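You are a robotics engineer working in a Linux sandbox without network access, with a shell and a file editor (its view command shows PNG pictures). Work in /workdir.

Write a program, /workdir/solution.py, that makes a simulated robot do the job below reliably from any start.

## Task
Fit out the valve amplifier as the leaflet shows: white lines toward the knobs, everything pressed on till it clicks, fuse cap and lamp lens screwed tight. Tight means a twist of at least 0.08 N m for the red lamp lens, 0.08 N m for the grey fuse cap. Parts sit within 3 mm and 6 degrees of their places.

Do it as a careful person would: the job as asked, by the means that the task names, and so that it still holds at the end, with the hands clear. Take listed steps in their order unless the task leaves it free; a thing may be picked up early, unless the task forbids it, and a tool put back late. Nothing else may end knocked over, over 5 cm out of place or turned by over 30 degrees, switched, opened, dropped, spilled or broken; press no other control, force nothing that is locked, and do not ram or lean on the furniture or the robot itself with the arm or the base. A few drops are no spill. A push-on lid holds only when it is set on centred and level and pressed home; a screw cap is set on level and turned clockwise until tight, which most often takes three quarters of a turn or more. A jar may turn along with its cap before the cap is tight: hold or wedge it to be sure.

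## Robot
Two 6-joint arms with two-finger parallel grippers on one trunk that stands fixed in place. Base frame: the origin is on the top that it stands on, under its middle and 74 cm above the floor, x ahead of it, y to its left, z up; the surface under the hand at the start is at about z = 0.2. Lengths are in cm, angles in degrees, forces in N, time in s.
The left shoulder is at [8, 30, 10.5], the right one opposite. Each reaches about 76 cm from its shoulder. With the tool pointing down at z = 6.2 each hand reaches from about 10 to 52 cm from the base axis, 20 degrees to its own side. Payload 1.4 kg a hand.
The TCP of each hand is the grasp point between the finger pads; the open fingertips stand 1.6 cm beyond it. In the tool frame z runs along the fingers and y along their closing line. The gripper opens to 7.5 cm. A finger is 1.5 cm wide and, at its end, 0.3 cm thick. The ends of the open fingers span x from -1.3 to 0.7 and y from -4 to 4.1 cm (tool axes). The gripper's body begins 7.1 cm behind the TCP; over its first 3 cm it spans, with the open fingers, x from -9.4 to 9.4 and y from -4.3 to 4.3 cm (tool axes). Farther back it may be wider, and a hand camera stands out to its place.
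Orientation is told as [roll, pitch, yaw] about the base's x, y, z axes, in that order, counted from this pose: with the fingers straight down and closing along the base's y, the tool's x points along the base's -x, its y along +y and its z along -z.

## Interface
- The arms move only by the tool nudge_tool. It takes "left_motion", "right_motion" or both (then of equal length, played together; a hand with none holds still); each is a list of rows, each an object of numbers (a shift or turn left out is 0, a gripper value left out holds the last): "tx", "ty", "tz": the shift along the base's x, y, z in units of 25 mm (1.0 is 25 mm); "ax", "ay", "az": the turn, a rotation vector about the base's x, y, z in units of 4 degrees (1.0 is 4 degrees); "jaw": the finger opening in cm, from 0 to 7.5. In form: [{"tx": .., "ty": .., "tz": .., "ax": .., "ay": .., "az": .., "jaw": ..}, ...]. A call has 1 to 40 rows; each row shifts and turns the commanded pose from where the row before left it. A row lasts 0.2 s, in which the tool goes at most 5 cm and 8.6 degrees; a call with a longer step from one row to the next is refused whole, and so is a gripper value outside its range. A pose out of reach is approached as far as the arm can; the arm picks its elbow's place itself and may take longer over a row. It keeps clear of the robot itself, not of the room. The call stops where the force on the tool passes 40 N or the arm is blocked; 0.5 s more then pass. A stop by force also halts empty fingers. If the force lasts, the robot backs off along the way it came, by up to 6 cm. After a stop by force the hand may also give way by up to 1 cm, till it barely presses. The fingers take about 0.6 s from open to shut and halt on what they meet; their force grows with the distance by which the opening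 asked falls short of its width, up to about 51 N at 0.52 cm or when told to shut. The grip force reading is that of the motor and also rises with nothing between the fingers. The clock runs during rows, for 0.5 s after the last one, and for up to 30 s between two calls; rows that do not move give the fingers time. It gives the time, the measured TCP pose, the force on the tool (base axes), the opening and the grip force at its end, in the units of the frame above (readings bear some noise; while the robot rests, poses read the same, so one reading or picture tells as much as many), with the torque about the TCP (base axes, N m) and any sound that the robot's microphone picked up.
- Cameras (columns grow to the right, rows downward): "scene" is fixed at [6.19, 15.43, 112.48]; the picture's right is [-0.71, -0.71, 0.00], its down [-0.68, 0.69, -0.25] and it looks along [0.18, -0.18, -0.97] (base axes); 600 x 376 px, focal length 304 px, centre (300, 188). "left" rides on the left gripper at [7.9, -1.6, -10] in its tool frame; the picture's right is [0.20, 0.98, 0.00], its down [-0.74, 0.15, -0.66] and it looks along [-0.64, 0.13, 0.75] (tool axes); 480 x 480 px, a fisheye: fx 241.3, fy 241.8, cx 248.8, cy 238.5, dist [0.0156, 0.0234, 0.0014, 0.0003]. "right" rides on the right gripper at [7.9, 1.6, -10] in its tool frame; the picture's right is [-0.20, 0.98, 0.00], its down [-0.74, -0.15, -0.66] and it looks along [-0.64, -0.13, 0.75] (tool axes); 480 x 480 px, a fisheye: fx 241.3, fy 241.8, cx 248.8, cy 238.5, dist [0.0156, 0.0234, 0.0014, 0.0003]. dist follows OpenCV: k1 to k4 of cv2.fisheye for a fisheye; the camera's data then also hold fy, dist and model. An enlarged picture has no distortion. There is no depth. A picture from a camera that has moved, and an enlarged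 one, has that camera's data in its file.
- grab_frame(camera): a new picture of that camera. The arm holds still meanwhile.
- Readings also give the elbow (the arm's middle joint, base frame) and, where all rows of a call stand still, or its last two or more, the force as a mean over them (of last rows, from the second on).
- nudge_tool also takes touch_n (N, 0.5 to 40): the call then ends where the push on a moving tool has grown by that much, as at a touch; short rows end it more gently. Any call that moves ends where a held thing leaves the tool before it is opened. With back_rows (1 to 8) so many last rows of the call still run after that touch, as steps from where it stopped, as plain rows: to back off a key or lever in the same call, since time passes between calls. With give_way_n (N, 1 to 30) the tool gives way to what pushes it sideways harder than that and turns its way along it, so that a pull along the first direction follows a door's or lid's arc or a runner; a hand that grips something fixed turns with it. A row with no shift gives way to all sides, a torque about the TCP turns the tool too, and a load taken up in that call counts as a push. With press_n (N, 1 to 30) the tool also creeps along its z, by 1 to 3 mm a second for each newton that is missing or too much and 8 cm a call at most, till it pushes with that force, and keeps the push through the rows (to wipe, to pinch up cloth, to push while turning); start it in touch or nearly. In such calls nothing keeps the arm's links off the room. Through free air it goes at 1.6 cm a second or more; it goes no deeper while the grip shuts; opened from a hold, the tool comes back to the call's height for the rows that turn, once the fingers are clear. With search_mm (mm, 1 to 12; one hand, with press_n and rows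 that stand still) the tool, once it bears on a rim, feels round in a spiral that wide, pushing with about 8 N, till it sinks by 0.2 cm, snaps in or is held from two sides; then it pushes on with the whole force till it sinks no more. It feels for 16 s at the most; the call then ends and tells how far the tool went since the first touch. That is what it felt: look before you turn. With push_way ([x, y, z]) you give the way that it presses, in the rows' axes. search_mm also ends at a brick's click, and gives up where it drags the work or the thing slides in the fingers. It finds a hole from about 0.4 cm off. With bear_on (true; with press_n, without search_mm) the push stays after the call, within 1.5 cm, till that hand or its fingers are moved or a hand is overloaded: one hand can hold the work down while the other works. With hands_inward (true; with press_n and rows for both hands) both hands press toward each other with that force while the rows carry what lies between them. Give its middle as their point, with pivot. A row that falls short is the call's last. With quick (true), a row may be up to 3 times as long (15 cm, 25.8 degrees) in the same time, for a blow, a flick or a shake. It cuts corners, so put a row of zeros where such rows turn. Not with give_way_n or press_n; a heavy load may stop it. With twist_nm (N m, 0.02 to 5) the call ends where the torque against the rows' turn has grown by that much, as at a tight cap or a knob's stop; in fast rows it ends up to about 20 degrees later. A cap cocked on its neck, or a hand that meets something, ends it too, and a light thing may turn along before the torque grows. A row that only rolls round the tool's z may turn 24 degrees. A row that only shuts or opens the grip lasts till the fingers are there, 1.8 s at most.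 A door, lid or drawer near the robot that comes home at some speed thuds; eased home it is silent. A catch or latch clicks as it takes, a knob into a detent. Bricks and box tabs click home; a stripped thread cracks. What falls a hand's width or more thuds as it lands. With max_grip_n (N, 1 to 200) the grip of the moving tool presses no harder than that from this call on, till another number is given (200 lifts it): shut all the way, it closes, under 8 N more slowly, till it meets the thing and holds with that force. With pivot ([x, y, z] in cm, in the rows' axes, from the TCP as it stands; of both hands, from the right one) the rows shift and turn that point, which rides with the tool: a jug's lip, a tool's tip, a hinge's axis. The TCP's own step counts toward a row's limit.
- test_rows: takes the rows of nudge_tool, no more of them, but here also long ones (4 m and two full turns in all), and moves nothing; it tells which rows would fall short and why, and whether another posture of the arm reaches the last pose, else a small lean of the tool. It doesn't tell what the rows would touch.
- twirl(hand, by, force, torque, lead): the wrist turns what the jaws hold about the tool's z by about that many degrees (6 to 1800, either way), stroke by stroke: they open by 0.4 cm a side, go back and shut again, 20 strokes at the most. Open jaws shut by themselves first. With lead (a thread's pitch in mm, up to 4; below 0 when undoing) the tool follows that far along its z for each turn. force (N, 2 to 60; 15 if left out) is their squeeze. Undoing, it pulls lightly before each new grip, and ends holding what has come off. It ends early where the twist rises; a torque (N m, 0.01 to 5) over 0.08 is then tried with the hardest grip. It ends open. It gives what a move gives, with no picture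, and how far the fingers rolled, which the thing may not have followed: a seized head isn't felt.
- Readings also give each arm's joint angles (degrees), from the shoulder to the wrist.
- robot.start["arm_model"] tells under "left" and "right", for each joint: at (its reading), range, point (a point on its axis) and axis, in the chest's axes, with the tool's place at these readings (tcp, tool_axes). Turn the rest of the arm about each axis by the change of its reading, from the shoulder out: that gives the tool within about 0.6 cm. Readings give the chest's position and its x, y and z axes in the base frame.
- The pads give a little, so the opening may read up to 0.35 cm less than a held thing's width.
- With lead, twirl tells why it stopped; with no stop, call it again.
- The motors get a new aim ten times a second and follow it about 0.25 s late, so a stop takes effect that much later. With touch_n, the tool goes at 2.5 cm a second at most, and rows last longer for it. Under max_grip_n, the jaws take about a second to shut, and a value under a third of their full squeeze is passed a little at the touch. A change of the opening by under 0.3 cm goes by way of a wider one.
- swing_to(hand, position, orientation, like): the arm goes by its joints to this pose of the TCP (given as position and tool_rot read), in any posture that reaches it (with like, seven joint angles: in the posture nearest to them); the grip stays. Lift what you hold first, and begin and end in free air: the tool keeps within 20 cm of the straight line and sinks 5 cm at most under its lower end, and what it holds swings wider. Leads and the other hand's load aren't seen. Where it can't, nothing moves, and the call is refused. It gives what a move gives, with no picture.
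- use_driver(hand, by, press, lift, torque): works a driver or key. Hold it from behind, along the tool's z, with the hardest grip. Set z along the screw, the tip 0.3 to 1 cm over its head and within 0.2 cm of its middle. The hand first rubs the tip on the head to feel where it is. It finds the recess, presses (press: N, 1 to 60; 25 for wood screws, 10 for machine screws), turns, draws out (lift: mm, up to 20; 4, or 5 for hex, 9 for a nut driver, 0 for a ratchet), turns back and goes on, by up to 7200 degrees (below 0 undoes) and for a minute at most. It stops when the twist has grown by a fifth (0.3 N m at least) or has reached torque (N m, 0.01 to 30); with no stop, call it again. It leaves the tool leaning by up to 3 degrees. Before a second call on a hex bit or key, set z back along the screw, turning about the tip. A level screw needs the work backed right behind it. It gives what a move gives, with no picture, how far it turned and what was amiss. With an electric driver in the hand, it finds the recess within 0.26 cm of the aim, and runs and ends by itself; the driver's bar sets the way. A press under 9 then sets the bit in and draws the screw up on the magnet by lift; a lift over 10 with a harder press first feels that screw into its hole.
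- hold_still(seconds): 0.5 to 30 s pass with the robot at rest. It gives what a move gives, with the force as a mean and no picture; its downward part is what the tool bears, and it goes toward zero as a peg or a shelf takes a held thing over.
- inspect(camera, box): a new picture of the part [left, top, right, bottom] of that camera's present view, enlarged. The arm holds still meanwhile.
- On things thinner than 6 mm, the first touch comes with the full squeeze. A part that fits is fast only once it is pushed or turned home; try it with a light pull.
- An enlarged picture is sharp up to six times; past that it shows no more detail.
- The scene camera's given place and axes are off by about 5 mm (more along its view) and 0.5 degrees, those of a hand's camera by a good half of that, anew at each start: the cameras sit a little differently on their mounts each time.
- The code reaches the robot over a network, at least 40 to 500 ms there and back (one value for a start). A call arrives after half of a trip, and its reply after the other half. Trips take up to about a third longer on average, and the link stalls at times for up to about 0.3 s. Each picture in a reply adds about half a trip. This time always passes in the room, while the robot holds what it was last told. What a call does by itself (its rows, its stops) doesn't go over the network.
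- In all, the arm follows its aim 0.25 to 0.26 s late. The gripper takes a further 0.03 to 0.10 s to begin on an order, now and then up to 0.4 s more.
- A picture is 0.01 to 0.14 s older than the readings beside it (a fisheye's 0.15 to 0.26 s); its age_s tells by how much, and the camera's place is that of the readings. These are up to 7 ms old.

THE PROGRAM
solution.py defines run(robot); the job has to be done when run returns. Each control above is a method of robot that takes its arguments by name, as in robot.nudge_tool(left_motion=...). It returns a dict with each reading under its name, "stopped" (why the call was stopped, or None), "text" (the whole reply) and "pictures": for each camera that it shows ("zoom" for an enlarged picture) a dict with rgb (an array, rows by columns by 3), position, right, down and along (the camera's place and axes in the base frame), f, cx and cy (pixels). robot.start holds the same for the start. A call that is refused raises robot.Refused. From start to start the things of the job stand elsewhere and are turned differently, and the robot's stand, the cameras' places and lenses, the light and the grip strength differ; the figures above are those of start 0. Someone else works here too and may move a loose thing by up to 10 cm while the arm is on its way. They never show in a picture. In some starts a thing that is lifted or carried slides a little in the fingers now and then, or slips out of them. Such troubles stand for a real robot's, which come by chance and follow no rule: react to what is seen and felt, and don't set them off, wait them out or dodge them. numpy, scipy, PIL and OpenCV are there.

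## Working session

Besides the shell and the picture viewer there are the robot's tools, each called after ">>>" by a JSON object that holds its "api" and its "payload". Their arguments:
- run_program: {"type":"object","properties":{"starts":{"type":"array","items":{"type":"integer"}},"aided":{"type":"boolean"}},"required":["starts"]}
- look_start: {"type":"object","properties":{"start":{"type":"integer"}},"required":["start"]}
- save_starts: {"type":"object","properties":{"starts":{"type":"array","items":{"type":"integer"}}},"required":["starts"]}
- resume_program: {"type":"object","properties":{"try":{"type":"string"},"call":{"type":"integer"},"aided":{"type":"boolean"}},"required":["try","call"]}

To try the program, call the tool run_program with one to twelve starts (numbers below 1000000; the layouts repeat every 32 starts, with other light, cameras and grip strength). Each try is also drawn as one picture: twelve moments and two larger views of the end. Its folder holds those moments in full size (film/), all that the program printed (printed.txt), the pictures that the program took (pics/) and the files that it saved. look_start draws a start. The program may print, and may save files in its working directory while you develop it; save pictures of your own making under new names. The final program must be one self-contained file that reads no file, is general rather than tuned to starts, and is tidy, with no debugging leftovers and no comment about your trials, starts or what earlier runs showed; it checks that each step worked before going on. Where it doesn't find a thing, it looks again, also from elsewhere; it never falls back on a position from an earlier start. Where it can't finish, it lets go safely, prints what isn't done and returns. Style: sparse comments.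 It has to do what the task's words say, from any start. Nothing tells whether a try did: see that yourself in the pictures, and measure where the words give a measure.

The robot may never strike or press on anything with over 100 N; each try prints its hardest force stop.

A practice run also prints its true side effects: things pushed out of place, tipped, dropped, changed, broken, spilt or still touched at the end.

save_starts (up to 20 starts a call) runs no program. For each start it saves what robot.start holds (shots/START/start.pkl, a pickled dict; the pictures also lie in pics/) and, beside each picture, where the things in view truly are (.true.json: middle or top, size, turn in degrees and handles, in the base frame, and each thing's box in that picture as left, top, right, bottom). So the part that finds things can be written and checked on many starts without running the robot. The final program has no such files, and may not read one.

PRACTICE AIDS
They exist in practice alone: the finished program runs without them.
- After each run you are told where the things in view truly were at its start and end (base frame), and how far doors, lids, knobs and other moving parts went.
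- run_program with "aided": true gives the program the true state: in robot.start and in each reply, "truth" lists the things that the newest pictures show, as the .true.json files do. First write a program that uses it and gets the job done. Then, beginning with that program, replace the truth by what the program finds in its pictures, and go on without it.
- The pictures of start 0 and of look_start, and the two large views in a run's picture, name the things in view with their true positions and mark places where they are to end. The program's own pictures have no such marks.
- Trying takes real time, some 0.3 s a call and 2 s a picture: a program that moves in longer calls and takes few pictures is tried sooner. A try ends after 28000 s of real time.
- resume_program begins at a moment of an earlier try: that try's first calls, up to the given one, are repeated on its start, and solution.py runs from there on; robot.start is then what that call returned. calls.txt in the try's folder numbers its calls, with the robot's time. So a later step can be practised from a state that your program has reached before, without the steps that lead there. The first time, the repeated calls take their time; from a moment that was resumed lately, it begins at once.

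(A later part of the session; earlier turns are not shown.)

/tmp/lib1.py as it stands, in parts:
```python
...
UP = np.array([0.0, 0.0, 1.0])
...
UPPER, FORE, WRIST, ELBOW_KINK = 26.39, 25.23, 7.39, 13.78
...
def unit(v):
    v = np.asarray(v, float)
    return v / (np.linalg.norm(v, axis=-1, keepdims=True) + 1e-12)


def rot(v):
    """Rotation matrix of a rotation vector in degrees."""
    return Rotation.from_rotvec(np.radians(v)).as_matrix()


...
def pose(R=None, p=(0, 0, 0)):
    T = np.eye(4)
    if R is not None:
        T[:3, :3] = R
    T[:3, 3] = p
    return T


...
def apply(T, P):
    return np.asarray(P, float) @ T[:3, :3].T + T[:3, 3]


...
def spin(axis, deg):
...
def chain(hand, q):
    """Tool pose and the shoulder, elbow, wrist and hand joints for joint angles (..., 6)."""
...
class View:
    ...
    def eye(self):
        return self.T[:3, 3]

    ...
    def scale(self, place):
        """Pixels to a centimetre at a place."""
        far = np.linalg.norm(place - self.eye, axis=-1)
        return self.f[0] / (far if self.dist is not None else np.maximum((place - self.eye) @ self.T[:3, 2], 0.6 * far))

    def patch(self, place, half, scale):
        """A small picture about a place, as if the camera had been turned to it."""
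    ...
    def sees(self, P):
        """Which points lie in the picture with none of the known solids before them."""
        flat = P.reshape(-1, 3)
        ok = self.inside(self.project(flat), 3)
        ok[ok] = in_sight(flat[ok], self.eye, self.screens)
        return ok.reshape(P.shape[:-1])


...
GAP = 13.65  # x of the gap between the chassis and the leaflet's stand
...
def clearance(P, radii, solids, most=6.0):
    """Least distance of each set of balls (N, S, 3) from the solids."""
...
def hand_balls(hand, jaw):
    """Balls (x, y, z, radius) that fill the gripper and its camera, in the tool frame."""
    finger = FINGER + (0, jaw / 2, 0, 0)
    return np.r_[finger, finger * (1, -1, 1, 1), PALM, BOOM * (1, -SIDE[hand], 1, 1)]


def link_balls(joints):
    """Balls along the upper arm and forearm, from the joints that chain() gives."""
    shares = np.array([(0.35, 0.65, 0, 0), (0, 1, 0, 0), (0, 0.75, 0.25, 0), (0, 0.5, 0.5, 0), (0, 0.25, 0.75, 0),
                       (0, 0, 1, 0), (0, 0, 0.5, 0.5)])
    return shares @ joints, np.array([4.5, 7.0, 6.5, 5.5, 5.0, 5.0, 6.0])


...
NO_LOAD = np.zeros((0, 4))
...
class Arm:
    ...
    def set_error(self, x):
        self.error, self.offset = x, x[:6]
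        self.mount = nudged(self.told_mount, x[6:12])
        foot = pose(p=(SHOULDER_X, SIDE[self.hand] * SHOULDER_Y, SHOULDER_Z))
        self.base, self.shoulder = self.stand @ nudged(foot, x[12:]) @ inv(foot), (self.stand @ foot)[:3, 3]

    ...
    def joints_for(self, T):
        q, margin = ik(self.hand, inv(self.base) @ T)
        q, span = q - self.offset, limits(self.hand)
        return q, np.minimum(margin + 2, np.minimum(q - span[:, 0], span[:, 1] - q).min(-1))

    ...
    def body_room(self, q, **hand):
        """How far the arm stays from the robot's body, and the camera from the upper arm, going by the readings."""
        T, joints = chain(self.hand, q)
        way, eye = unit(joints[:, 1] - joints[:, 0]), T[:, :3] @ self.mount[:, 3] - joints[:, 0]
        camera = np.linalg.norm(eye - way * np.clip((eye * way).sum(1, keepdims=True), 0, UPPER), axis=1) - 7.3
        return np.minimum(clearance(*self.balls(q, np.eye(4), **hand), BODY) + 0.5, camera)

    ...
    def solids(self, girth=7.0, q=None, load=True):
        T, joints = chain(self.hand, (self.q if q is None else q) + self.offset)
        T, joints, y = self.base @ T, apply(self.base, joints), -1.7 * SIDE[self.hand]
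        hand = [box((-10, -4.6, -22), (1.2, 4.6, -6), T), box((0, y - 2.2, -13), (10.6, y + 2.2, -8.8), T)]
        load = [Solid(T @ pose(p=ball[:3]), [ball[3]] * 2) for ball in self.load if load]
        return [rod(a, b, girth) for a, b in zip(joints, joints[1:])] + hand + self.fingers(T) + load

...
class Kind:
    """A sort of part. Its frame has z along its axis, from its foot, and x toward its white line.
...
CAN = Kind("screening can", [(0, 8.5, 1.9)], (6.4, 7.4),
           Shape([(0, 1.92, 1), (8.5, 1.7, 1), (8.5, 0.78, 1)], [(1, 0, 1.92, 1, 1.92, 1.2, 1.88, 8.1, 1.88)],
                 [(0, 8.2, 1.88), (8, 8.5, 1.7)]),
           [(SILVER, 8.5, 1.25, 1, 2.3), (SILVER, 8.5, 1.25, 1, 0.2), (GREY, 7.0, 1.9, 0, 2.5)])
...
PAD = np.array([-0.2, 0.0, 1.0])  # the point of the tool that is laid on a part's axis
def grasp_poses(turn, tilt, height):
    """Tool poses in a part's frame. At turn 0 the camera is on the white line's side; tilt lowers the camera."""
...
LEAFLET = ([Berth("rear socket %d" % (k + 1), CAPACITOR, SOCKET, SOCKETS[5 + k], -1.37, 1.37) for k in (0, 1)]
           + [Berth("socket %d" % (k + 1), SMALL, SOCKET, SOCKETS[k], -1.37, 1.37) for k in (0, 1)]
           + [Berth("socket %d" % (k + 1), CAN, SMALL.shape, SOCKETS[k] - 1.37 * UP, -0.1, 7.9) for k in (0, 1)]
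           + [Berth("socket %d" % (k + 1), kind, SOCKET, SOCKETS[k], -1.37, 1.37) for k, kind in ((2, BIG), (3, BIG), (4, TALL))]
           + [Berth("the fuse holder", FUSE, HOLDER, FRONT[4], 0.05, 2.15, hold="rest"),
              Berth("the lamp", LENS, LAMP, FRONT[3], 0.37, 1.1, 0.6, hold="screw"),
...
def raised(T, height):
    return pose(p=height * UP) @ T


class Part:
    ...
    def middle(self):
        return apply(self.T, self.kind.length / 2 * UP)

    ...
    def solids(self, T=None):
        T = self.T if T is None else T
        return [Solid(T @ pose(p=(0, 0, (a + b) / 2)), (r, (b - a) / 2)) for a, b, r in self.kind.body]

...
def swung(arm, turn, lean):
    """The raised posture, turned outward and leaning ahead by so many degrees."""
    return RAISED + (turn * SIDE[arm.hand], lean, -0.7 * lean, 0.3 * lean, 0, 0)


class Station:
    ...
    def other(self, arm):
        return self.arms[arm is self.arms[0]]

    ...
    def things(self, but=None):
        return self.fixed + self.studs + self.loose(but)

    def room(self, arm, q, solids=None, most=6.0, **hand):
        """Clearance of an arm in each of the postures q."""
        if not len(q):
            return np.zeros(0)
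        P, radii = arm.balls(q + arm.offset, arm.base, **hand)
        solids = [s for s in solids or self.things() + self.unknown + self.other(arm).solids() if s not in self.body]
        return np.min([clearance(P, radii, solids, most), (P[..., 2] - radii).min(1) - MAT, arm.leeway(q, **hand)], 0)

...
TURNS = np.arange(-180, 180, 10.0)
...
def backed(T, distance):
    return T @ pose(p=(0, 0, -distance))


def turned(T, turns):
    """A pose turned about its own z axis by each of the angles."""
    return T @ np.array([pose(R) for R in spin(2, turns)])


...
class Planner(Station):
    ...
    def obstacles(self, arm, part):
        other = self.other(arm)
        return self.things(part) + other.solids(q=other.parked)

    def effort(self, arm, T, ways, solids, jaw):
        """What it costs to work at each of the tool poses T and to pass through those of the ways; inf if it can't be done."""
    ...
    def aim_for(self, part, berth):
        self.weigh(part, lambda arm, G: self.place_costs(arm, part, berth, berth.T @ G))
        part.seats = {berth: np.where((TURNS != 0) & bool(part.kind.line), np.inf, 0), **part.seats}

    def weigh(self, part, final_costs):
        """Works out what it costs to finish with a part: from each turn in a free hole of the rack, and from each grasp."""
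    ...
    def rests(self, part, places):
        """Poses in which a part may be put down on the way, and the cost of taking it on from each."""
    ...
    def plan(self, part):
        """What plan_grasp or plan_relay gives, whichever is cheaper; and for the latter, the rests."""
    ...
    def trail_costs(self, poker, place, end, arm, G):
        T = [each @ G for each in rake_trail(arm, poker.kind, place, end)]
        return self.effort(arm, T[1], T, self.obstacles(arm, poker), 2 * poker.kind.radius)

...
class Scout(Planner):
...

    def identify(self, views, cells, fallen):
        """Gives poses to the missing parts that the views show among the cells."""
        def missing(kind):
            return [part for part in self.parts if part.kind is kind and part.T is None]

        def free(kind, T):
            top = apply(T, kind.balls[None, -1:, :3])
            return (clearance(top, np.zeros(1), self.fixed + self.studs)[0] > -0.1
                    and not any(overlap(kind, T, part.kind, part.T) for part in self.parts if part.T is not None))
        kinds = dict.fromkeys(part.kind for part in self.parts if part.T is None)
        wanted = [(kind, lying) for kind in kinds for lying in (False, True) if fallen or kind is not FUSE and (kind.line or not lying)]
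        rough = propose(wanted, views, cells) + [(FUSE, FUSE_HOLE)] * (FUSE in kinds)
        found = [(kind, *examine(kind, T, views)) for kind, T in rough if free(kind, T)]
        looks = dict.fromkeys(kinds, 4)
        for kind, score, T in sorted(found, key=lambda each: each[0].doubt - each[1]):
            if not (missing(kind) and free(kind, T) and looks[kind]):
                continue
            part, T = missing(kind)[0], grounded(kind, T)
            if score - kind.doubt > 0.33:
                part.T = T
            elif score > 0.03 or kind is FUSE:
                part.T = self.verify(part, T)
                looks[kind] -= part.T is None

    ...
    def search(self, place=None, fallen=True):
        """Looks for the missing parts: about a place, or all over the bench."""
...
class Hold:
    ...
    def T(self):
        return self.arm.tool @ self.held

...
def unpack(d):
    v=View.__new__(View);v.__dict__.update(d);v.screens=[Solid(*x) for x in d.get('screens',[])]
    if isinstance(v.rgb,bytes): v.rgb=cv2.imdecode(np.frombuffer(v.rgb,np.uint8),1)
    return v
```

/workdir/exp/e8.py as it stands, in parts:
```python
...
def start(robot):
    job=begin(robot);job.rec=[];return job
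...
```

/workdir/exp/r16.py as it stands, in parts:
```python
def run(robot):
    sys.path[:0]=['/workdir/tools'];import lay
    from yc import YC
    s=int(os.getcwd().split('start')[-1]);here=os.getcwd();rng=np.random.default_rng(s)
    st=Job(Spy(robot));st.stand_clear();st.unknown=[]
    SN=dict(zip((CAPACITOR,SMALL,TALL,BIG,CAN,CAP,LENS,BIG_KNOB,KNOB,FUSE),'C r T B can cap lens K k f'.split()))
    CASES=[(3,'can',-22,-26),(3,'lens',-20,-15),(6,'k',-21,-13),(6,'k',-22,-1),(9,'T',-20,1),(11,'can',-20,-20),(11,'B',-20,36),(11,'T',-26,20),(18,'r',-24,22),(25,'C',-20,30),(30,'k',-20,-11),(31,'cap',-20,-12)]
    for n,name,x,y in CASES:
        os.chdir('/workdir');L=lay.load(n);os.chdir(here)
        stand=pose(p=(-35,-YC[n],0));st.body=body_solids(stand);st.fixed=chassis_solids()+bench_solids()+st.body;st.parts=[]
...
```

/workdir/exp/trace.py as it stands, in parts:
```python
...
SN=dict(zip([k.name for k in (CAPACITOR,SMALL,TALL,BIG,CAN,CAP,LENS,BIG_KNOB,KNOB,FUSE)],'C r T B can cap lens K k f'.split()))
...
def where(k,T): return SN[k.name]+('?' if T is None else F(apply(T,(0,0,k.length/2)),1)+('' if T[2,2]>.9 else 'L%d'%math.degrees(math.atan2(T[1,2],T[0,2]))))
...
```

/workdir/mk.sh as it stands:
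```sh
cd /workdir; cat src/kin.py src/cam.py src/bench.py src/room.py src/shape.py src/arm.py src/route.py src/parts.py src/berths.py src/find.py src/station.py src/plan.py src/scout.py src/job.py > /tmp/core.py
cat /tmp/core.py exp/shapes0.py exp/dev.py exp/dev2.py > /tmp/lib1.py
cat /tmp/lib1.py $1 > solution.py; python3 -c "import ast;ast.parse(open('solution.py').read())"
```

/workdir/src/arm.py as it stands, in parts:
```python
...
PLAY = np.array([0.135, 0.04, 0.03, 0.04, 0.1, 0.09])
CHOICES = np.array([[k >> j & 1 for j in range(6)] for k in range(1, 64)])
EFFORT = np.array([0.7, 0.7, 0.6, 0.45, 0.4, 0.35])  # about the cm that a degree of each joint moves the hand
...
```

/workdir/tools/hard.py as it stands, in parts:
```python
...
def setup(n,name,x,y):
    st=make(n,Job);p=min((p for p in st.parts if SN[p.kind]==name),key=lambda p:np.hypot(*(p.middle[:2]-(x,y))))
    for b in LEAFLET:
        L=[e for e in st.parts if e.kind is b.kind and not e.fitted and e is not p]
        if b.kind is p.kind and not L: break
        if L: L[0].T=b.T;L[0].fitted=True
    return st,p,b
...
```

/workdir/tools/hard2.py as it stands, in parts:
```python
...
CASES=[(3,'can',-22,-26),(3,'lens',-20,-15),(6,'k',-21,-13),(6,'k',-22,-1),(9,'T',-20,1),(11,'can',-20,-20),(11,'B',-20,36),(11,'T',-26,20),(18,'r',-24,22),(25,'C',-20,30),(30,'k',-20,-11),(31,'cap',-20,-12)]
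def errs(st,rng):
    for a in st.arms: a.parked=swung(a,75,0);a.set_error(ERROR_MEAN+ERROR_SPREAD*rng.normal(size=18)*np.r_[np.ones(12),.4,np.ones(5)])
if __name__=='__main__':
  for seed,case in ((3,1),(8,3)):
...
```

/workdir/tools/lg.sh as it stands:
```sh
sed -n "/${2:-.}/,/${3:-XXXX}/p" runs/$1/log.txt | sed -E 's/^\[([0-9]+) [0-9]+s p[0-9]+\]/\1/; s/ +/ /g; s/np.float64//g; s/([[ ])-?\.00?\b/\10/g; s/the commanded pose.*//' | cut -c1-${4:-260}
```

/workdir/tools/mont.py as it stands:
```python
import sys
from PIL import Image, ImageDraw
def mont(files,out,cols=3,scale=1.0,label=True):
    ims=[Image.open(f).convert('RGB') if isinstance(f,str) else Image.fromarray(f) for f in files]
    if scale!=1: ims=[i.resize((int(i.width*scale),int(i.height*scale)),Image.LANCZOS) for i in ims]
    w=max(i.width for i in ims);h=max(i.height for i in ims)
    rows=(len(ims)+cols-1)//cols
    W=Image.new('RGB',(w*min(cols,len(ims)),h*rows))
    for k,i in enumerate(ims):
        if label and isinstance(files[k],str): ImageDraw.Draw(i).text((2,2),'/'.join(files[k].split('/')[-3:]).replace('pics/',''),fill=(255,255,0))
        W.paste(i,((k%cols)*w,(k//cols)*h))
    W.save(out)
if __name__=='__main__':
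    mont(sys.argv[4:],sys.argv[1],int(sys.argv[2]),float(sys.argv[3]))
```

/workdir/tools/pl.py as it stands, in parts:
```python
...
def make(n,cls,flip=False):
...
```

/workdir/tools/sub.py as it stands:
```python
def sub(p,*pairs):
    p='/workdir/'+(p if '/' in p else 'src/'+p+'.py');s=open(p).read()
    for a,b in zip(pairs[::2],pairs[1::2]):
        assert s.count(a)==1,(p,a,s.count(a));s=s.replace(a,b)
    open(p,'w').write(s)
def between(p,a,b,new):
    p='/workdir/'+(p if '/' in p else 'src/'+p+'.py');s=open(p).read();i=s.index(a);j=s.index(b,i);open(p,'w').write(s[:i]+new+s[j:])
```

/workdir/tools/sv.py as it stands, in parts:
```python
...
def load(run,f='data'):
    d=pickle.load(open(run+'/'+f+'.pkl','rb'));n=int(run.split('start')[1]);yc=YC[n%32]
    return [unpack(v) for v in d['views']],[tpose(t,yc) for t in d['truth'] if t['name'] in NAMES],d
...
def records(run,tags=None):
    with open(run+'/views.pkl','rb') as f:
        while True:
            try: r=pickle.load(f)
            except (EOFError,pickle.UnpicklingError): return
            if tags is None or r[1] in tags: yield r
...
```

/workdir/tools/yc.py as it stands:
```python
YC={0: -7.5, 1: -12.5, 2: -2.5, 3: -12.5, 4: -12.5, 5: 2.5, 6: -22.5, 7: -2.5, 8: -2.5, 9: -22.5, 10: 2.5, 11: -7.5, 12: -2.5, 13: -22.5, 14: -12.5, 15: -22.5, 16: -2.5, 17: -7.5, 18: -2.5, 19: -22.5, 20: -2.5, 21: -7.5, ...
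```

```bash
cd /workdir; cat > /tmp/t.py <<'E'
import sys;sys.path[:0]=['tools']
from sv import *
import re
D=[x for f in sorted(glob.glob('runs/025*/data.pkl')) for x in pickle.load(open(f,'rb'))]
H=[];O=[]
for h,Q,t,gap,oq in D:
    m=re.search(r'\(row (\d+): ([^;]*); short by ([\d.]+)',t)
    i=int(m.group(1)) if m else 41
    q=(Q[i-1]+Q[i])/2 if m else Q[40];T,J=chain(h,q);hb=hand_balls(h,gap);c,r=link_balls(J);P=np.r_[apply(T,hb[:,:3]),c];r=np.r_[hb[:,3],r]
    Jo=chain('left' if h=='right' else 'right',oq)[1];w=unit(Jo[1]-Jo[0]);s=np.clip((P-Jo[0])@w,0,UPPER);d=np.linalg.norm(P-Jo[0]-s[:,None]*w,axis=1)-r;j=d.argmin()
    (H if m and 'other' in m.group(2) else O).append((round(float(d[j]),1),round(float(s[j])),int(j)))
print(sorted(H));print(sorted(O)[:25])
E
python3 /tmp/t.py; grep -h "other arm" runs/02[468]*/log.txt | cut -c1-200
cat > tools/hard3.py <<'E'
import sys;sys.path[:0]=['tools']
from hard2 import *
for case in [c for c in CASES if c[1] in sys.argv]:
    st,p,b=setup(*case);k=p.kind;rng=np.random.default_rng(0);R=[]
    for it in range(10):
        errs(st,rng);row=[]
        for leans in ([0],[-12,12],[-24,24]):
          for arm in st.arms:
            best=-9
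            for lean in leans:
                turn,tilt,h=np.meshgrid(np.arange(-180,180,7.5),np.arange(-75,76,7.5),[k.grips[0]],indexing='ij');G=grasp_poses(turn,tilt,h)
                L=spin(2,turn)@spin(0,lean)@spin(2,-turn);G[...,:3,:3]=L@G[...,:3,:3];G[...,:3,3]=h[...,None]*UP-G[...,:3,:3]@PAD;T=p.T@G
                W=np.array([T,backed(T,k.standoff),raised(T,3)]);q,m=arm.joints_for(W);ok=m.min(0)>3;S=st.obstacles(arm,p);jaw=2*k.radius+.7+abs(lean)/30
                if ok.any(): best=max(best,np.min([st.room(arm,q[w][ok],S,2.,jaw=jaw) for w in range(3)],0).max())
            row.append(best)
        R.append(row)
    R=np.array(R);print(case,'mean',R.mean(0).round(1),'worst: plain %.1f, +12 %.1f, +24 %.1f'%(R[:,:2].max(1).min(),R[:,:4].max(1).min(),R.max(1).min()),flush=True)
E
(OMP_NUM_THREADS=1 python3 tools/hard3.py k cap > /tmp/a.txt & OMP_NUM_THREADS=1 python3 tools/hard3.py lens can C r; wait); cat /tmp/a.txt
```

```text
[(2.7, 14, 60), (2.7, 15, 60), (3.0, 10, 18), (3.1, 7, 18), (3.2, 10, 18), (3.3, 8, 40), (3.3, 10, 18), (3.3, 10, 40), (3.3, 13, 60), (3.4, 6, 18), (3.6, 4, 40), (3.8, 9, 18), (4.0, 5, 20), (4.6, 4, 18), (4.7, 4, 41), (4.9, 6, 19), (5.0, 8, 19), (5.0, 10, 18), (5.1, 0, 18), (5.3, 1, 16), (5.5, 0, 43), (5.6, 0, 43), (5.6, 6, 18), (5.8, 7, 40), (7.6, 10, 46)]
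[(3.1, 7, 18), (3.1, 7, 60), (3.6, 6, 18), (3.8, 9, 18), (3.9, 3, 18), (4.0, 9, 40), (4.1, 7, 40), (4.4, 2, 40), (4.6, 9, 18), (4.7, 7, 40), (4.8, 1, 18), (4.8, 11, 44), (4.9, 4, 18), (4.9, 5, 40), (4.9, 8, 40), (5.0, 5, 18), (5.1, 6, 40), (5.1, 8, 18), (5.1, 10, 18), (5.2, 3, 40), (5.2, 5, 40), (5.2, 7, 60), (5.2, 9, 18), (5.2, 9, 40), (5.2, 12, 60)]
[1089 2306s p218]   TEXT nudge_tool None ['left hand out of reach, approached as far as the arm can: row 28 (row 28: the arm would meet the other arm; short by 1.6 cm and 4.0 degrees)']
[189 293s p57]   TEXT nudge_tool None ['right hand out of reach, approached as far as the arm can: row 11 (row 11: the arm would meet the other arm; short by 3.4 cm and 4.0 degrees)']
(3, 'can', -22, -26) mean [-1.9  0.4 -1.9  0.6 -1.6 -1.8] worst: plain -2.9, +12 -2.1, +24 -2.1
(3, 'lens', -20, -15) mean [-1.   0.4 -0.2  0.1 -0.3 -0.2] worst: plain -0.2, +12 -0.2, +24 -0.2
(11, 'can', -20, -20) mean [-0.2 -2.6 -0.1 -2.8 -0.1 -3.8] worst: plain -0.7, +12 -0.6, +24 -0.6
(18, 'r', -24, 22) mean [1.3 2.  1.4 2.  0.4 2. ] worst: plain 1.8, +12 1.9, +24 2.0
(25, 'C', -20, 30) mean [-2.   0.8 -2.1  1.1 -3.1  0.7] worst: plain 0.3, +12 0.5, +24 0.5
(6, 'k', -21, -13) mean [-2.4  0.4 -1.4  0.2 -1.  -0.2] worst: plain -0.0, +12 -0.0, +24 -0.0
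(6, 'k', -22, -1) mean [-0.3  0.  -0.2  0.  -0.2 -0.3] worst: plain -0.6, +12 -0.4, +24 -0.2
(30, 'k', -20, -11) mean [ 0.   0.4  0.   0.2 -0.3 -0.2] worst: plain 0.1, +12 0.2, +24 0.2
(31, 'cap', -20, -12) mean [-0.2  0.5  0.2  0.4 -0.   0.1] worst: plain -0.1, +12 0.1, +24 0.1
```

```bash
cd /workdir; python3 - <<'E'
import pickle
s=pickle.load(open('shots/0/start.pkl','rb'));m=s['arm_model']['left']
print([j['range'] for j in (m['joints'] if isinstance(m,dict) and 'joints' in m else m)])
E
sh tools/lg.sh 028_start68 "RAKE" "XXXX" 200 | head -50; sh tools/lg.sh 028_start82 "RAKE" "XXXX" 200 | head -20;
```

```text
279 RAKE k[14.5 -15.7 1.1]
279 study C[-22.4 23.4 4.5]
284 study 2 [-.22 0 -.09][-.1 .2 0] proof 0.27 (61/30) sh [.01 0 -.04] [-.36 -.01 .01] ERR[0 .1 0] tilt0/0 yaw153
284 line True -152.7 unseen 0 yaw0
284 pick C[-22.6 23.4 4.5] right turn50 tilt15 h7.8 jaw+2.4 cost 2.9
288 pick 1 [.01 -.03 0][-.4 0 0] proof 0.32 (62/47) sh [.30 .18 -.11] ERR[0 .1 0] tilt1/0 yaw0
291 grip 3.4 True
295 measure 1 [.14 .11 .03][1.0 -.4 0] 0.56 sh [.08 -.02 .02] ERR[.2 0 -.2] tilt5/5 yaw0
295 line True -3.0 unseen 0 yaw-3
297 trail [13.8 -11.8 8.0] [-.06 .06 -.05][.2 .2 .3] 3.4
301 home 3 5.0 [.78 -.02 -.99][.5 -.7 -.4] [7 30 74 60 -1 -5]
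301 trail [13.8 -11.8 .9] [.78 -.02 -.99][.5 -.7 -.4] 3.39
305 home 3 2.7 [.79 .14 -.50][.1 -.8 .1] [5 30 73 61 -1 -3]
305 trail [13.8 -13.8 .9] [.79 .14 -.50][.1 -.8 .1] 3.39
308 trail [14.2 -15.9 .9] [.34 .06 .02][.1 -.6 .2] 3.39
309 trail [14.2 -17.9 .9] [-.28 -.03 -.07][.1 .5 -.3] 3.39
310 trail [14.2 -19.9 .9] [-.17 .06 -.06][.1 .2 -.1] 3.39
314 trail [14.2 -21.9 .9] [.07 -.03 .22][.1 -.1 0] 3.39
317 trail [13.8 -20.9 .9] [-.19 -.03 -.18][.1 .4 0] 3.39
318 seat None turn53 tilt15 h7.8
318 SNAG no place to put the blue capacitor down @ persist:2148 <lambda>:2185 rake:2119 set_aside:2198 insert:2012 put_down:1902
319 STEP 0 C cpu52 real763
319 seat None turn53 tilt15 h7.8
319 SNAG no place to put the blue capacitor down @ persist:2148 <lambda>:2371 fit:2159 insert:2012 put_down:1902
320 seat None turn53 tilt15 h7.8
320 SNAG no place to put the blue capacitor down @ persist:2148 <lambda>:2371 fit:2159 insert:2012 put_down:1902
321 seat None turn53 tilt15 h7.8
321 SNAG no place to put the blue capacitor down @ persist:2148 <lambda>:2371 fit:2159 insert:2012 put_down:1902
322 seat None turn53 tilt15 h7.8
322 SNAG no place to put the blue capacitor down @ persist:2148 <lambda>:2371 fit:2159 insert:2012 put_down:1902
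323 seat None turn53 tilt15 h7.8
323 SNAG no place to put the blue capacitor down @ persist:2148 <lambda>:2371 fit:2159 insert:2012 put_down:1902
323 FAILED 0 dev cap
323 seat None turn53 tilt15 h7.8
323 CRASH Snag('no place to put the blue capacitor down') run:2373 set_aside:2198 insert:2012 put_down:1902
323 seat None turn53 tilt15 h7.8
324 END ['C', 'C', 'r', 'r', 'can', 'can', 'B', 'B', 'T', 'f', 'lens', 'cap', 'K', 'k', 'k'] cpu55 real774
184 RAKE lens[14.7 .2 1.0]
184 study C[-23.0 15.7 4.5]
188 study 2 [0 0 -.09][1.0 -.1 0] proof 0.22 (51/51) sh [.01 .01 -.04] [-.16 -.21 -.01] ERR[0 .1 0] tilt1/0 yaw-130
188 line False 149.0 unseen 135 yaw19
192 study 3 [-.03 -.04 -.03][.3 .3 0] proof 0.23 (52/51) sh [0 .01 -.01] [-.12 -.11 -.03] [.09 -.13 -.13] ERR[0 0 0] tilt0/0 yaw19
192 line True -19.1 unseen 0 yaw-0
192 pick C[-23.1 15.6 4.5] right turn150 tilt20 h7.8 jaw+2.4 cost 4.5
196 pick 1 [0 -.06 0][-.8 0 0] proof 0.37 (65/57) sh [.14 .16 -.13] ERR[0 0 0] tilt1/0 yaw-0
199 grip 3.4 True
200 RAKE lens[14.7 .2 1.0]
200 seat None turn150 tilt20 h7.7
200 SNAG no place to put the blue capacitor down @ persist:2148 <lambda>:2185 rake:2093 set_aside:2198 insert:2012 put_down:1902
201 RAKE lens[14.7 .2 1.0]
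201 seat None turn150 tilt20 h7.7
201 SNAG no place to put the blue capacitor down @ persist:2148 <lambda>:2185 rake:2093 set_aside:2198 insert:2012 put_down:1902
202 RAKE lens[14.7 .2 1.0]
202 seat None turn150 tilt20 h7.7
202 SNAG no place to put the blue capacitor down @ persist:2148 <lambda>:2185 rake:2093 set_aside:2198 insert:2012 put_down:1902
203 RAKE lens[14.7 .2 1.0]
203 seat None turn150 tilt20 h7.7Traceback (most recent call last):
  File "<stdin>", line 3, in <module>
TypeError: string indices must be integers, not 'str'
```

```bash
cd /workdir; python3 - <<'E'
import pickle
s=pickle.load(open('shots/0/start.pkl','rb'));m=s['arm_model']['left'];print(m['range'])
E
rm -f /tmp/m.png; ls runs/028_start68/pics | tail -4; python3 - <<'E'
import sys;sys.path[:0]=['/workdir/tools']
import os;os.chdir('/workdir')
from sv import *
ims=[]
for run,place in (('runs/028_start68',(14.4,-15.7,1.5)),('runs/028_start82',(14.4,0,1.5)),('runs/028_start66',(14.4,-12,1.5))):
    place=np.array(place);V=[unpack(v) for r in records(run,['identify','verify']) for v in r[2]]
    V=[v for v in V if v.sees(place[None]+.5*UP)[0]];V.sort(key=lambda v:-v.scale(place))
    for v in V[:3]: ims.append(np.clip(v.patch(place,9,20).rgb*1.3,0,255).astype(np.uint8));print(run[-2:],v.eye.round(),round(float(v.scale(place))))
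mont(ims,'/tmp/m.png',3)
E
```

```text
[[-148.0, 173.0], [-88.0, 118.0], [0.0, 0.0], [2.0, 175.0], [-88.0, 88.0], [2.0, 178.0], [-118.0, 118.0]]
324_zoom.json
324_zoom.png
332_zoom.json
332_zoom.png
68 [-32. -20. 110.] 11
68 [-32. -20. 110.] 11
68 [-32. -20. 110.] 11
82 [ 13. -13.  33.] 18
82 [12. 17. 27.] 15
82 [15. 27. 27.] 11
66 [  3. -33.  22.] 35
66 [ 15. -14.  32.] 16
```

View /tmp/m.png

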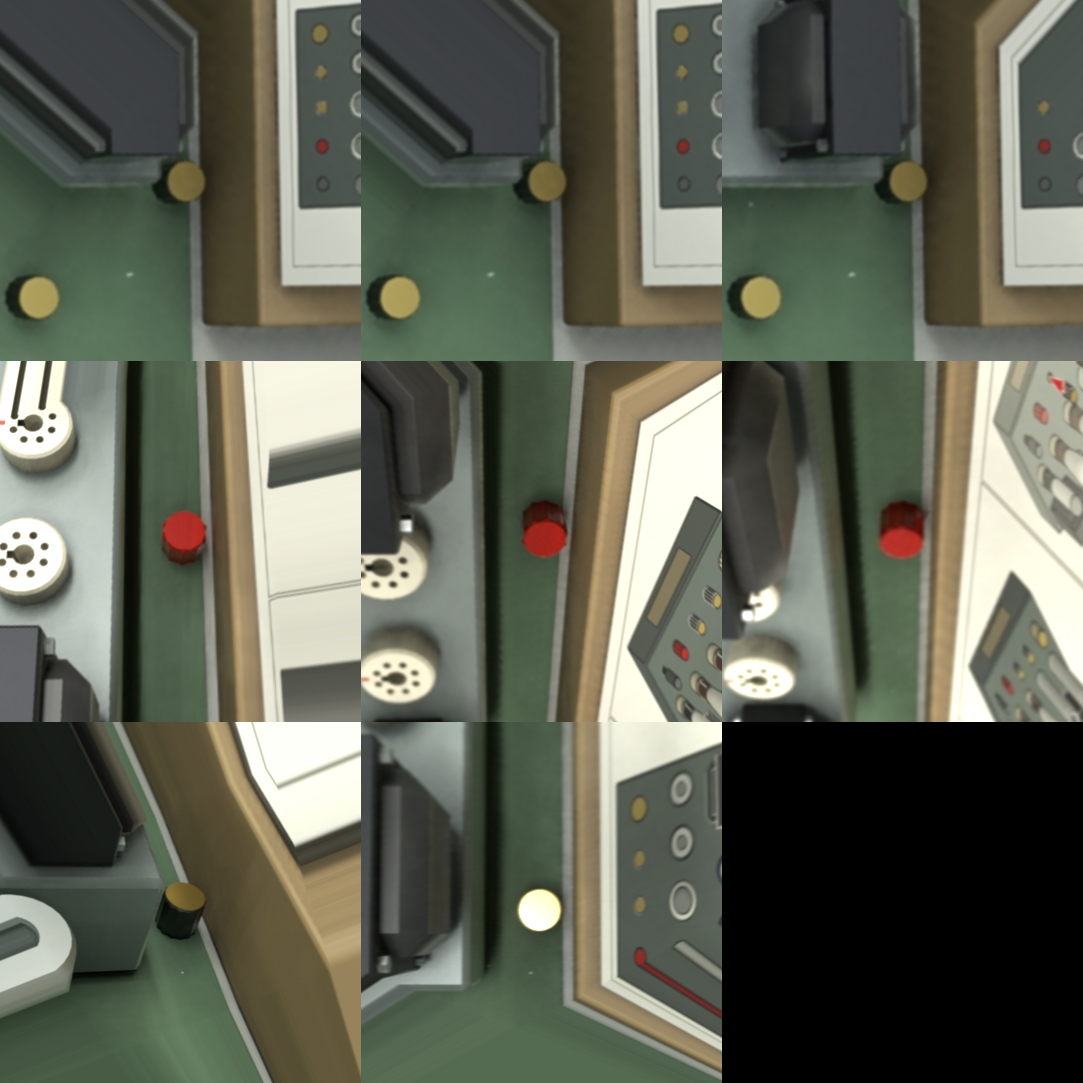

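```bash
cd /workdir; cat tools/rk.py | head -30; python3 - <<'E'
import sys;sys.path[:0]=['tools']
from sub import sub,between
sub('bench','GAP = 13.65','GAP = 13.75')
sub('parts','''CAN = Kind("screening can", [(0, 8.5, 1.9)], (6.4, 7.4),''','''CAN = Kind("screening can", [(0, 8.5, 1.9)], (6.4, 7.2, 7.8),''')
between('plan','def rake_trail(','class Planner','''def in_gap(place):
    return abs(place[0] - GAP) < 2.5 and abs(place[1]) < 20.5


def rake_trail(start, end, lean):
    """Poses of a can that is set down, slid over the table and lifted; at first it leans ahead by so many degrees."""
    way, count = unit(end - start), math.ceil(np.linalg.norm(end - start) / 2)
    steps = ([(start + high * UP, lean + 10 * in_gap(start)) for high in (7.5, 5.0)]
             + [(start + share * (end - start), lean * (1 - share)) for share in np.linspace(0, 1, count + 1)]
             + [(end - 0.5 * way + high * UP, 0) for high in (0, 7.5)])
    return np.array([pose(rot(tip * np.cross(UP, way)), foot + (0.65 + 0.033 * tip) * UP) for foot, tip in steps])


''')
between('plan','    def trail_costs(','    def plan_strokes','''    def trail_costs(self, can, trail, arm, G):
        T = [each @ G for each in trail]
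        return self.effort(arm, T[2], T, self.obstacles(arm, can), 2 * CAN.radius)

    def trails(self, part):
        """Trails on which a can takes a small part into the open: from behind it in the gap, else set over it."""
        place = part.middle * (1, 1, 0)
        if in_gap(place):
            return [rake_trail(np.array([GAP, place[1] - 4.2 * way, 0]), np.array([GAP, 21.5 * way, 0]), lean)
                    for way in (-1, 1) for lean in (0, 8, 16)]
        P, onward = self.rests(part, place + np.concatenate([far * spin(2, TURNS[::3])[:, :, 0] for far in (6, 9)]))
        trails = [rake_trail(place, T[:3, 3] * (1, 1, 0), 0) for T in P[np.argsort(onward)[:(onward < 7).sum()]]]
        return [trail for trail in trails if clearance(trail[:, None, :3, 3] + UP, np.ones(1), self.things(part)).min() > 1.2][:3]

    def plan_rake(self, trails):
        """The can with which one of the trails can be followed, if any."""
        cans = [part for part in self.parts if part.kind is CAN and part.T is not None and not part.fitted and trails]
        for can in cans:
            self.weigh(can, lambda arm, G: np.min([self.trail_costs(can, trail, arm, G) for trail in trails], 0))
        costs = [self.plan(can)[0][0] for can in cans]
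        return cans[np.argmin(costs)] if min(costs, default=np.inf) < 38 else None

''')
sub('plan','''        margin = np.minimum(margin[0], margin.min(0) + 2)
        room = np.where(margin > 4.5, 2.0, -1.0)
        for each in q:
            ok = room > 0
            room[ok] = np.minimum(room[ok], self.room(arm, each[ok], solids, 2.0, jaw=jaw, load=NO_LOAD))
''','''        laden = len(arm.load) > 0
        margin = np.minimum(margin[0], margin.min(0) + 2)
        room = np.where(margin > 4 - 1.5 * laden, 2.0, -1.0)
        for each in q:
            ok = room > 0
            room[ok] = np.minimum(room[ok], self.room(arm, each[ok], solids, 2.0, jaw=jaw, load=NO_LOAD) + 0.15 * laden)
''','return self.things(part) + other.solids(q=other.parked)','return self.things(part) + other.solids(5.5, other.parked)[:1] + other.solids(q=other.parked)[1:]')
E
cat > tools/rk.py <<'E'
import sys;sys.path[:0]=['tools']
from hard2 import *
C=[(2,'k',14,-12),(4,'k',14,-16),(18,'lens',14,0),(3,'lens',-20,-15),(6,'k',-21,-13),(6,'k',-22,-1),(30,'k',-20,-11),(31,'cap',-20,-12)]
for n,name,x,y in [C[int(a)] for a in sys.argv[1:]]:
    st=make(n,Job);p=min((p for p in st.parts if SN[p.kind]==name),key=lambda p:np.hypot(*(p.middle[:2]-(x,y))));rng=np.random.default_rng(0);o=[];t=time.process_time()
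    for it in range(4):
        errs(st,rng);st.aim_for(p,next(b for b in LEAFLET if b.kind is p.kind));tr=st.trails(p);can=st.plan_rake(tr)
        if not can: o.append('none of %d'%len(tr));continue
        (c,arm,G,jaw),r=st.plan(can)
        cs=[st.trail_costs(can,t_,arm,turned(np.eye(4),TURNS)@G).min() for t_ in tr]
        o.append('%s %.1f%s tilt%.0f h%.1f %s end%s'%(arm.hand[0],c,'R' if r else '',math.degrees(math.atan2(-G[2,0],-G[2,2])),apply(G,PAD)[2],np.round(cs,1),tr[np.argmin(cs)][-1,:2,3].round()))
    print(n,name,p.middle.round(1),'%.0fs'%((time.process_time()-t)/4),*o,sep='\n   ',flush=True)
E
sh mk.sh exp/trace.py; (OMP_NUM_THREADS=1 python3 tools/rk.py 0 1 2 > /tmp/a.txt 2>&1 & OMP_NUM_THREADS=1 python3 tools/rk.py 3 4 5 6 7 > /tmp/b.txt 2>&1; wait); cat /tmp/a.txt /tmp/b.txt | tr -s ' \n' ' ' | sed -E 's/ ([0-9]+ (k|lens|cap)) /\n\1 /g'
```

```text
import sys;sys.path[:0]=['tools']
from pl import *
for n,name,x,y in ((2,'k',14,-12),(4,'k',14,-16),(18,'lens',14,0)):
    st=make(n,Job);p=min((p for p in st.parts if SN[p.kind]==name),key=lambda p:np.hypot(*(p.middle[:2]-(x,y))))
    t=time.process_time()
    try: k,tr=st.plan_rake(p)
    except Stuck as e: print(n,e);continue
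    c,arm,G,jaw=st.plan_grasp(k);print(n,'%.1fs'%(time.process_time()-t),SN[k.kind],k.middle,k.upright,c,arm.hand,'tilt',math.degrees(math.atan2(-G[2,0],-G[2,2])),apply(G,PAD),tr)
2 k [ 14.3 -12.4 1.2] 12s r 4.5 tilt15 h7.8 [inf 3.3 4. inf inf inf] end[ 14. -21.] r 3.4 tilt15 h7.8 [2.2 3. 3.6 inf inf inf] end[ 14. -21.] r 4.8 tilt15 h7.8 [inf 3.5 4.1 inf inf inf] end[ 14. -21.] none of 6
4 k [ 14.4 -15.8 1.2] 1s r 0.9 tilt20 h7.2 [inf 1.4 0.5 inf inf inf] end[ 14. -21.] r 0.7 tilt20 h7.2 [inf 1.4 0.4 inf inf inf] end[ 14. -21.] r 1.0 tilt20 h7.2 [inf 1.6 0.7 inf inf inf] end[ 14. -21.] r 1.4 tilt20 h7.2 [inf 1.9 1. inf inf inf] end[ 14. -21.]
18 lens [14.5 0.5 1.1] 10s r 5.0 tilt15 h7.2 [inf inf 4.5 inf inf inf] end[ 14. -21.] r 4.4 tilt15 h7.8 [inf inf 3.6 inf inf inf] end[ 14. -21.] r 4.8 tilt15 h7.2 [inf inf 4.4 inf inf inf] end[ 14. -21.] none of 6
3 lens [-20.2 -15.4 1. ] 11s r 10.0R tilt30 h6.4 [inf inf inf] end[-13. -20.] none of 3 r 12.8R tilt20 h6.4 [inf inf inf] end[-13. -20.] r 9.8R tilt20 h6.4 [inf inf inf] end[-13. -20.]
6 k [-20.7 -12.7 1. ] 14s r 6.7 tilt15 h7.2 [7. 6.2 inf] end[-16. -15.] r 14.7 tilt15 h6.4 [14.5 inf 14.5] end[-16. -20.] none of 3 none of 3
6 k [-21.9 -1.4 1. ] 9s r 8.5 tilt15 h6.4 [9.7 8.3 inf] end[-17. 1.] none of 2 r 11.6R tilt20 h6.4 [inf inf] end[-16. -1.] r 9.9R tilt20 h6.4 [inf inf] end[-16. -1.]
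30 k [-20.5 -11.3 1. ] 2s l 4.8 tilt60 h7.8 [0.8] end[-16. -9.] l 8.4 tilt60 h7.8 [2.2] end[-16. -9.] r 9.0R tilt20 h6.4 [inf] end[-16. -9.] l 4.8 tilt55 h7.2 [1.] end[-16. -9.]
31 cap [-20.5 -12.4 1.2] 3s r 6.3 tilt15 h7.2 [5.8 5.8 5.8] end[-16. -5.] r 12.6R tilt10 h6.4 [inf inf inf] end[-16. -5.] r 9.6R tilt10 h6.4 [inf inf inf] end[-16. -5.] r 7.8R tilt40 h6.4 [inf inf inf] end[-16. -5.] 
```

```bash
cd /workdir; python3 - <<'E'
import sys;sys.path[:0]=['tools']
from sub import sub,between
sub('plan','''    steps = ([(start + high * UP, lean + 10 * in_gap(start)) for high in (7.5, 5.0)]
''','''    steps = ([(start + high * UP, lean + tip) for high, tip in (((7.2, 8), (4.8, 8)) if in_gap(start) else ((2.8, 0), (0.7, 0)))]
''','for high in (0, 7.5)])','for high in (0, 2.8)])')
E
sh mk.sh exp/trace.py; cat > /tmp/t.py <<'E'
import sys;sys.path[:0]=['tools']
from hard2 import *
n,name,x,y=(18,'lens',14,0)
st=make(n,Job);p=min((p for p in st.parts if SN[p.kind]==name),key=lambda p:np.hypot(*(p.middle[:2]-(x,y))));rng=np.random.default_rng(0)
for it in range(4): errs(st,rng)
arm=st.arms[1];print(arm.error.round(1));can=[p for p in st.parts if p.kind is CAN][0];S=[s for s in st.obstacles(arm,can) if s not in st.body]
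for lean in (16,25):
  tr=rake_trail(np.array([GAP,4.7,0]),np.array([GAP,-21.5,0]),lean)
  for tilt in (10,15,20):
    G=grasp_poses(TURNS,tilt,np.array(7.8));o=[]
    for T in tr:
        q,m=arm.joints_for(T@G);r=st.room(arm,q,S,2.,jaw=3.8);i=np.argmax(np.minimum(r,(m-3)/10));o.append('%d:%.0f/%.1f'%(TURNS[i],m[i],r[i]))
    print(lean,tilt,*o)
E
python3 /tmp/t.py; grep -h "error" runs/028*/log.txt | head -3; python3 - <<'E'
import sys;sys.path[:0]=['/workdir/tools']
from sv import *
E=np.array([a['error'] for f in glob.glob('runs/02[48]*/state00.pkl') for a in pickle.load(open(f,'rb'))[2]]);print(len(E),E.mean(0),E.std(0),abs(E).max(0),sep='\n')
E
```

```text
[-1.3  0.9 -0.9 -3.1 -3.1  0.8  0.1  0.4 -0.2  0.2  0.3  0.2 -1.2  0.6 -0.4  0.2 -0.6  0. ]
16 10 -150:-30/2.0 -150:-20/2.0 -150:-19/0.4 -150:-16/0.3 -150:-9/0.1 -160:2/0.0 -140:6/0.5 -140:7/0.5 -180:7/0.5 -180:8/0.5 -180:8/0.6 -180:9/0.6 -180:9/0.6 -180:9/0.7 -180:10/0.7 -180:10/0.8 -170:11/1.1 -170:10/0.9 -170:2/2.0
16 15 -150:-9/2.0 -150:13/2.0 -140:13/0.9 -180:14/1.1 -180:16/1.1 -140:19/0.9 -140:19/1.0 -150:20/1.0 -170:19/0.7 -180:18/0.2 -180:19/0.3 170:17/0.8 160:16/1.1 160:16/1.1 160:17/1.0 -180:20/1.6 -160:19/1.2 -170:20/1.4 -170:13/2.0
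16 20 -150:21/2.0 -180:25/2.0 170:21/1.7 170:23/1.8 -160:31/1.1 -150:31/1.1 -150:31/1.1 -150:30/0.9 -170:29/0.3 -180:27/-0.2 -180:28/-0.1 170:26/0.5 160:24/1.1 150:21/1.3 150:22/1.3 170:27/1.5 -160:28/1.2 -170:29/1.4 -170:22/2.0
25 10 -150:1/2.0 -140:16/2.0 -70:9/1.0 -80:10/0.6 -140:17/0.4 -130:15/0.6 -130:14/0.7 -180:13/0.2 -180:13/0.2 -180:12/0.3 -180:11/0.4 170:10/0.6 -180:11/0.6 -180:10/0.6 -180:10/0.7 -180:10/0.8 -170:11/1.1 -170:10/0.9 -170:2/2.0
25 15 -160:23/2.0 -180:28/2.0 160:24/0.9 -150:31/0.6 -150:29/0.7 -150:28/0.8 -150:26/0.8 -160:25/0.7 -170:24/0.4 -180:22/0.1 -180:21/0.4 170:19/0.9 160:17/1.1 160:17/1.1 170:19/1.2 -180:20/1.6 -160:19/1.2 -170:20/1.4 -170:13/2.0
25 20 -180:31/2.0 -180:37/2.0 160:30/1.3 -150:42/0.7 -150:40/0.8 -150:38/0.9 -150:37/0.9 -160:35/0.4 -170:33/0.2 -170:32/-0.3 -180:30/0.2 170:28/0.6 150:22/1.3 150:22/1.4 150:22/1.3 170:27/1.5 -160:28/1.2 -170:29/1.4 -170:22/2.0
28
[-0.05  0.61 -0.83  0.02  0.22  0.3   0.07  0.02 -0.13  0.16  0.05 -0.   -0.3   0.12 -0.41 -0.03 -0.52 -0.  ]
[0.6  0.37 0.46 1.72 1.71 2.35 0.27 0.19 0.3  0.19 0.19 0.02 0.7  0.43 0.21 0.25 0.27 0.  ]
[1.69 1.16 1.93 5.28 3.74 6.13 0.63 0.44 0.7  0.62 0.38 0.04 1.96 1.02 0.86 0.57 0.94 0.  ]
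```

```bash
cd /workdir; python3 - <<'E'
import sys;sys.path[:0]=['tools']
from sub import sub,between
sub('plan','''np.array([GAP, place[1] - 4.2 * way, 0]), np.array([GAP, 21.5 * way, 0]), lean)
                    for way in (-1, 1) for lean in (0, 8, 16)]''','''np.array([GAP, place[1] - (4.1 + lean / 40) * way, 0]), np.array([GAP, 21.5 * way, 0]), lean)
                    for way in (-1, 1) for lean in (6, 15, 24)]''')
between('tools/hard2.py','def errs','if __name__','''POOL=np.array([a['error'] for f in sorted(glob.glob('runs/02[48]*/state00.pkl')) for a in pickle.load(open(f,'rb'))[2]])
def errs(st,rng):
    for a in st.arms: a.parked=swung(a,75,0);a.set_error(POOL[rng.integers(len(POOL))])
''')
sub('tools/rk.py','range(4)','range(6)',"""        cs=[st.trail_costs(can,t_,arm,turned(np.eye(4),TURNS)@G).min() for t_ in tr]
        o.append('%s %.1f%s tilt%.0f h%.1f %s end%s'%(arm.hand[0],c,'R' if r else '',math.degrees(math.atan2(-G[2,0],-G[2,2])),apply(G,PAD)[2],np.round(cs,1),tr[np.argmin(cs)][-1,:2,3].round()))
""","""        o.append('%s%.0f%s'%(arm.hand[0],c,'R' if r else ''))
""","        if not can: o","""        (c,arm,G,jaw),r=st.plan(p) if not in_gap(p.middle) else ((0,0,0,0),0)
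        if c: o.append('| direct %s%.0f b%.1f'%(arm and arm.hand[0],c,arm.body_room(arm.joints_for(p.T@G)[0][None],jaw=jaw)[0] if arm else 0))
        if not can: o""")
E
sh mk.sh exp/trace.py; (OMP_NUM_THREADS=1 python3 tools/rk.py 0 2 6 7 > /tmp/a.txt 2>&1 & OMP_NUM_THREADS=1 python3 tools/rk.py 3 4 5 > /tmp/b.txt 2>&1; wait); cat /tmp/a.txt /tmp/b.txt | tr -s ' \n' ' ' | sed -E 's/ ([0-9]+ (k|lens|cap)) /\n\1 /g'
```

```text
2 k [ 14.3 -12.4 1.2] 3s r3 r2 r3 r3 r2 r3
18 lens [14.5 0.5 1.1] 4s r4 r4 r5 r4 r4 r4
30 k [-20.5 -11.3 1. ] 3s | direct l9 b1.6 r6 | direct l11 b0.6 r8 | direct r9 b1.3 r6 | direct l9 b1.4 r6 | direct l10 b0.8 r7 | direct l9 b1.1 r7
31 cap [-20.5 -12.4 1.2] 5s | direct r7 b1.4 r6 | direct r11 b0.3 r7 | direct r7 b1.6 r5 | direct r8 b1.0 r6 | direct r9 b0.7 r7 | direct l9 b0.9 r7
3 lens [-20.2 -15.4 1. ] 4s | direct r10 b1.2 r9 | direct r12 b0.6 r10 | direct r8 b1.8 r8 | direct r9 b1.4 r8 | direct r11 b0.6 r10 | direct r11 b0.8 r10
6 k [-20.7 -12.7 1. ] 4s | direct r10 b0.9 r7 | direct r13 b0.2 r6 | direct r9 b0.9 r7 | direct r10 b0.6 r7 | direct r17 b0.1 r8 | direct r13 b0.4 r7
6 k [-21.9 -1.4 1. ] 6s | direct r9 b0.7 r7 | direct r22 b0.4 r10 | direct r9 b0.9 r7 | direct r9 b0.8 r8 | direct r12 b0.2 r9 | direct r11 b0.3 r9 
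```

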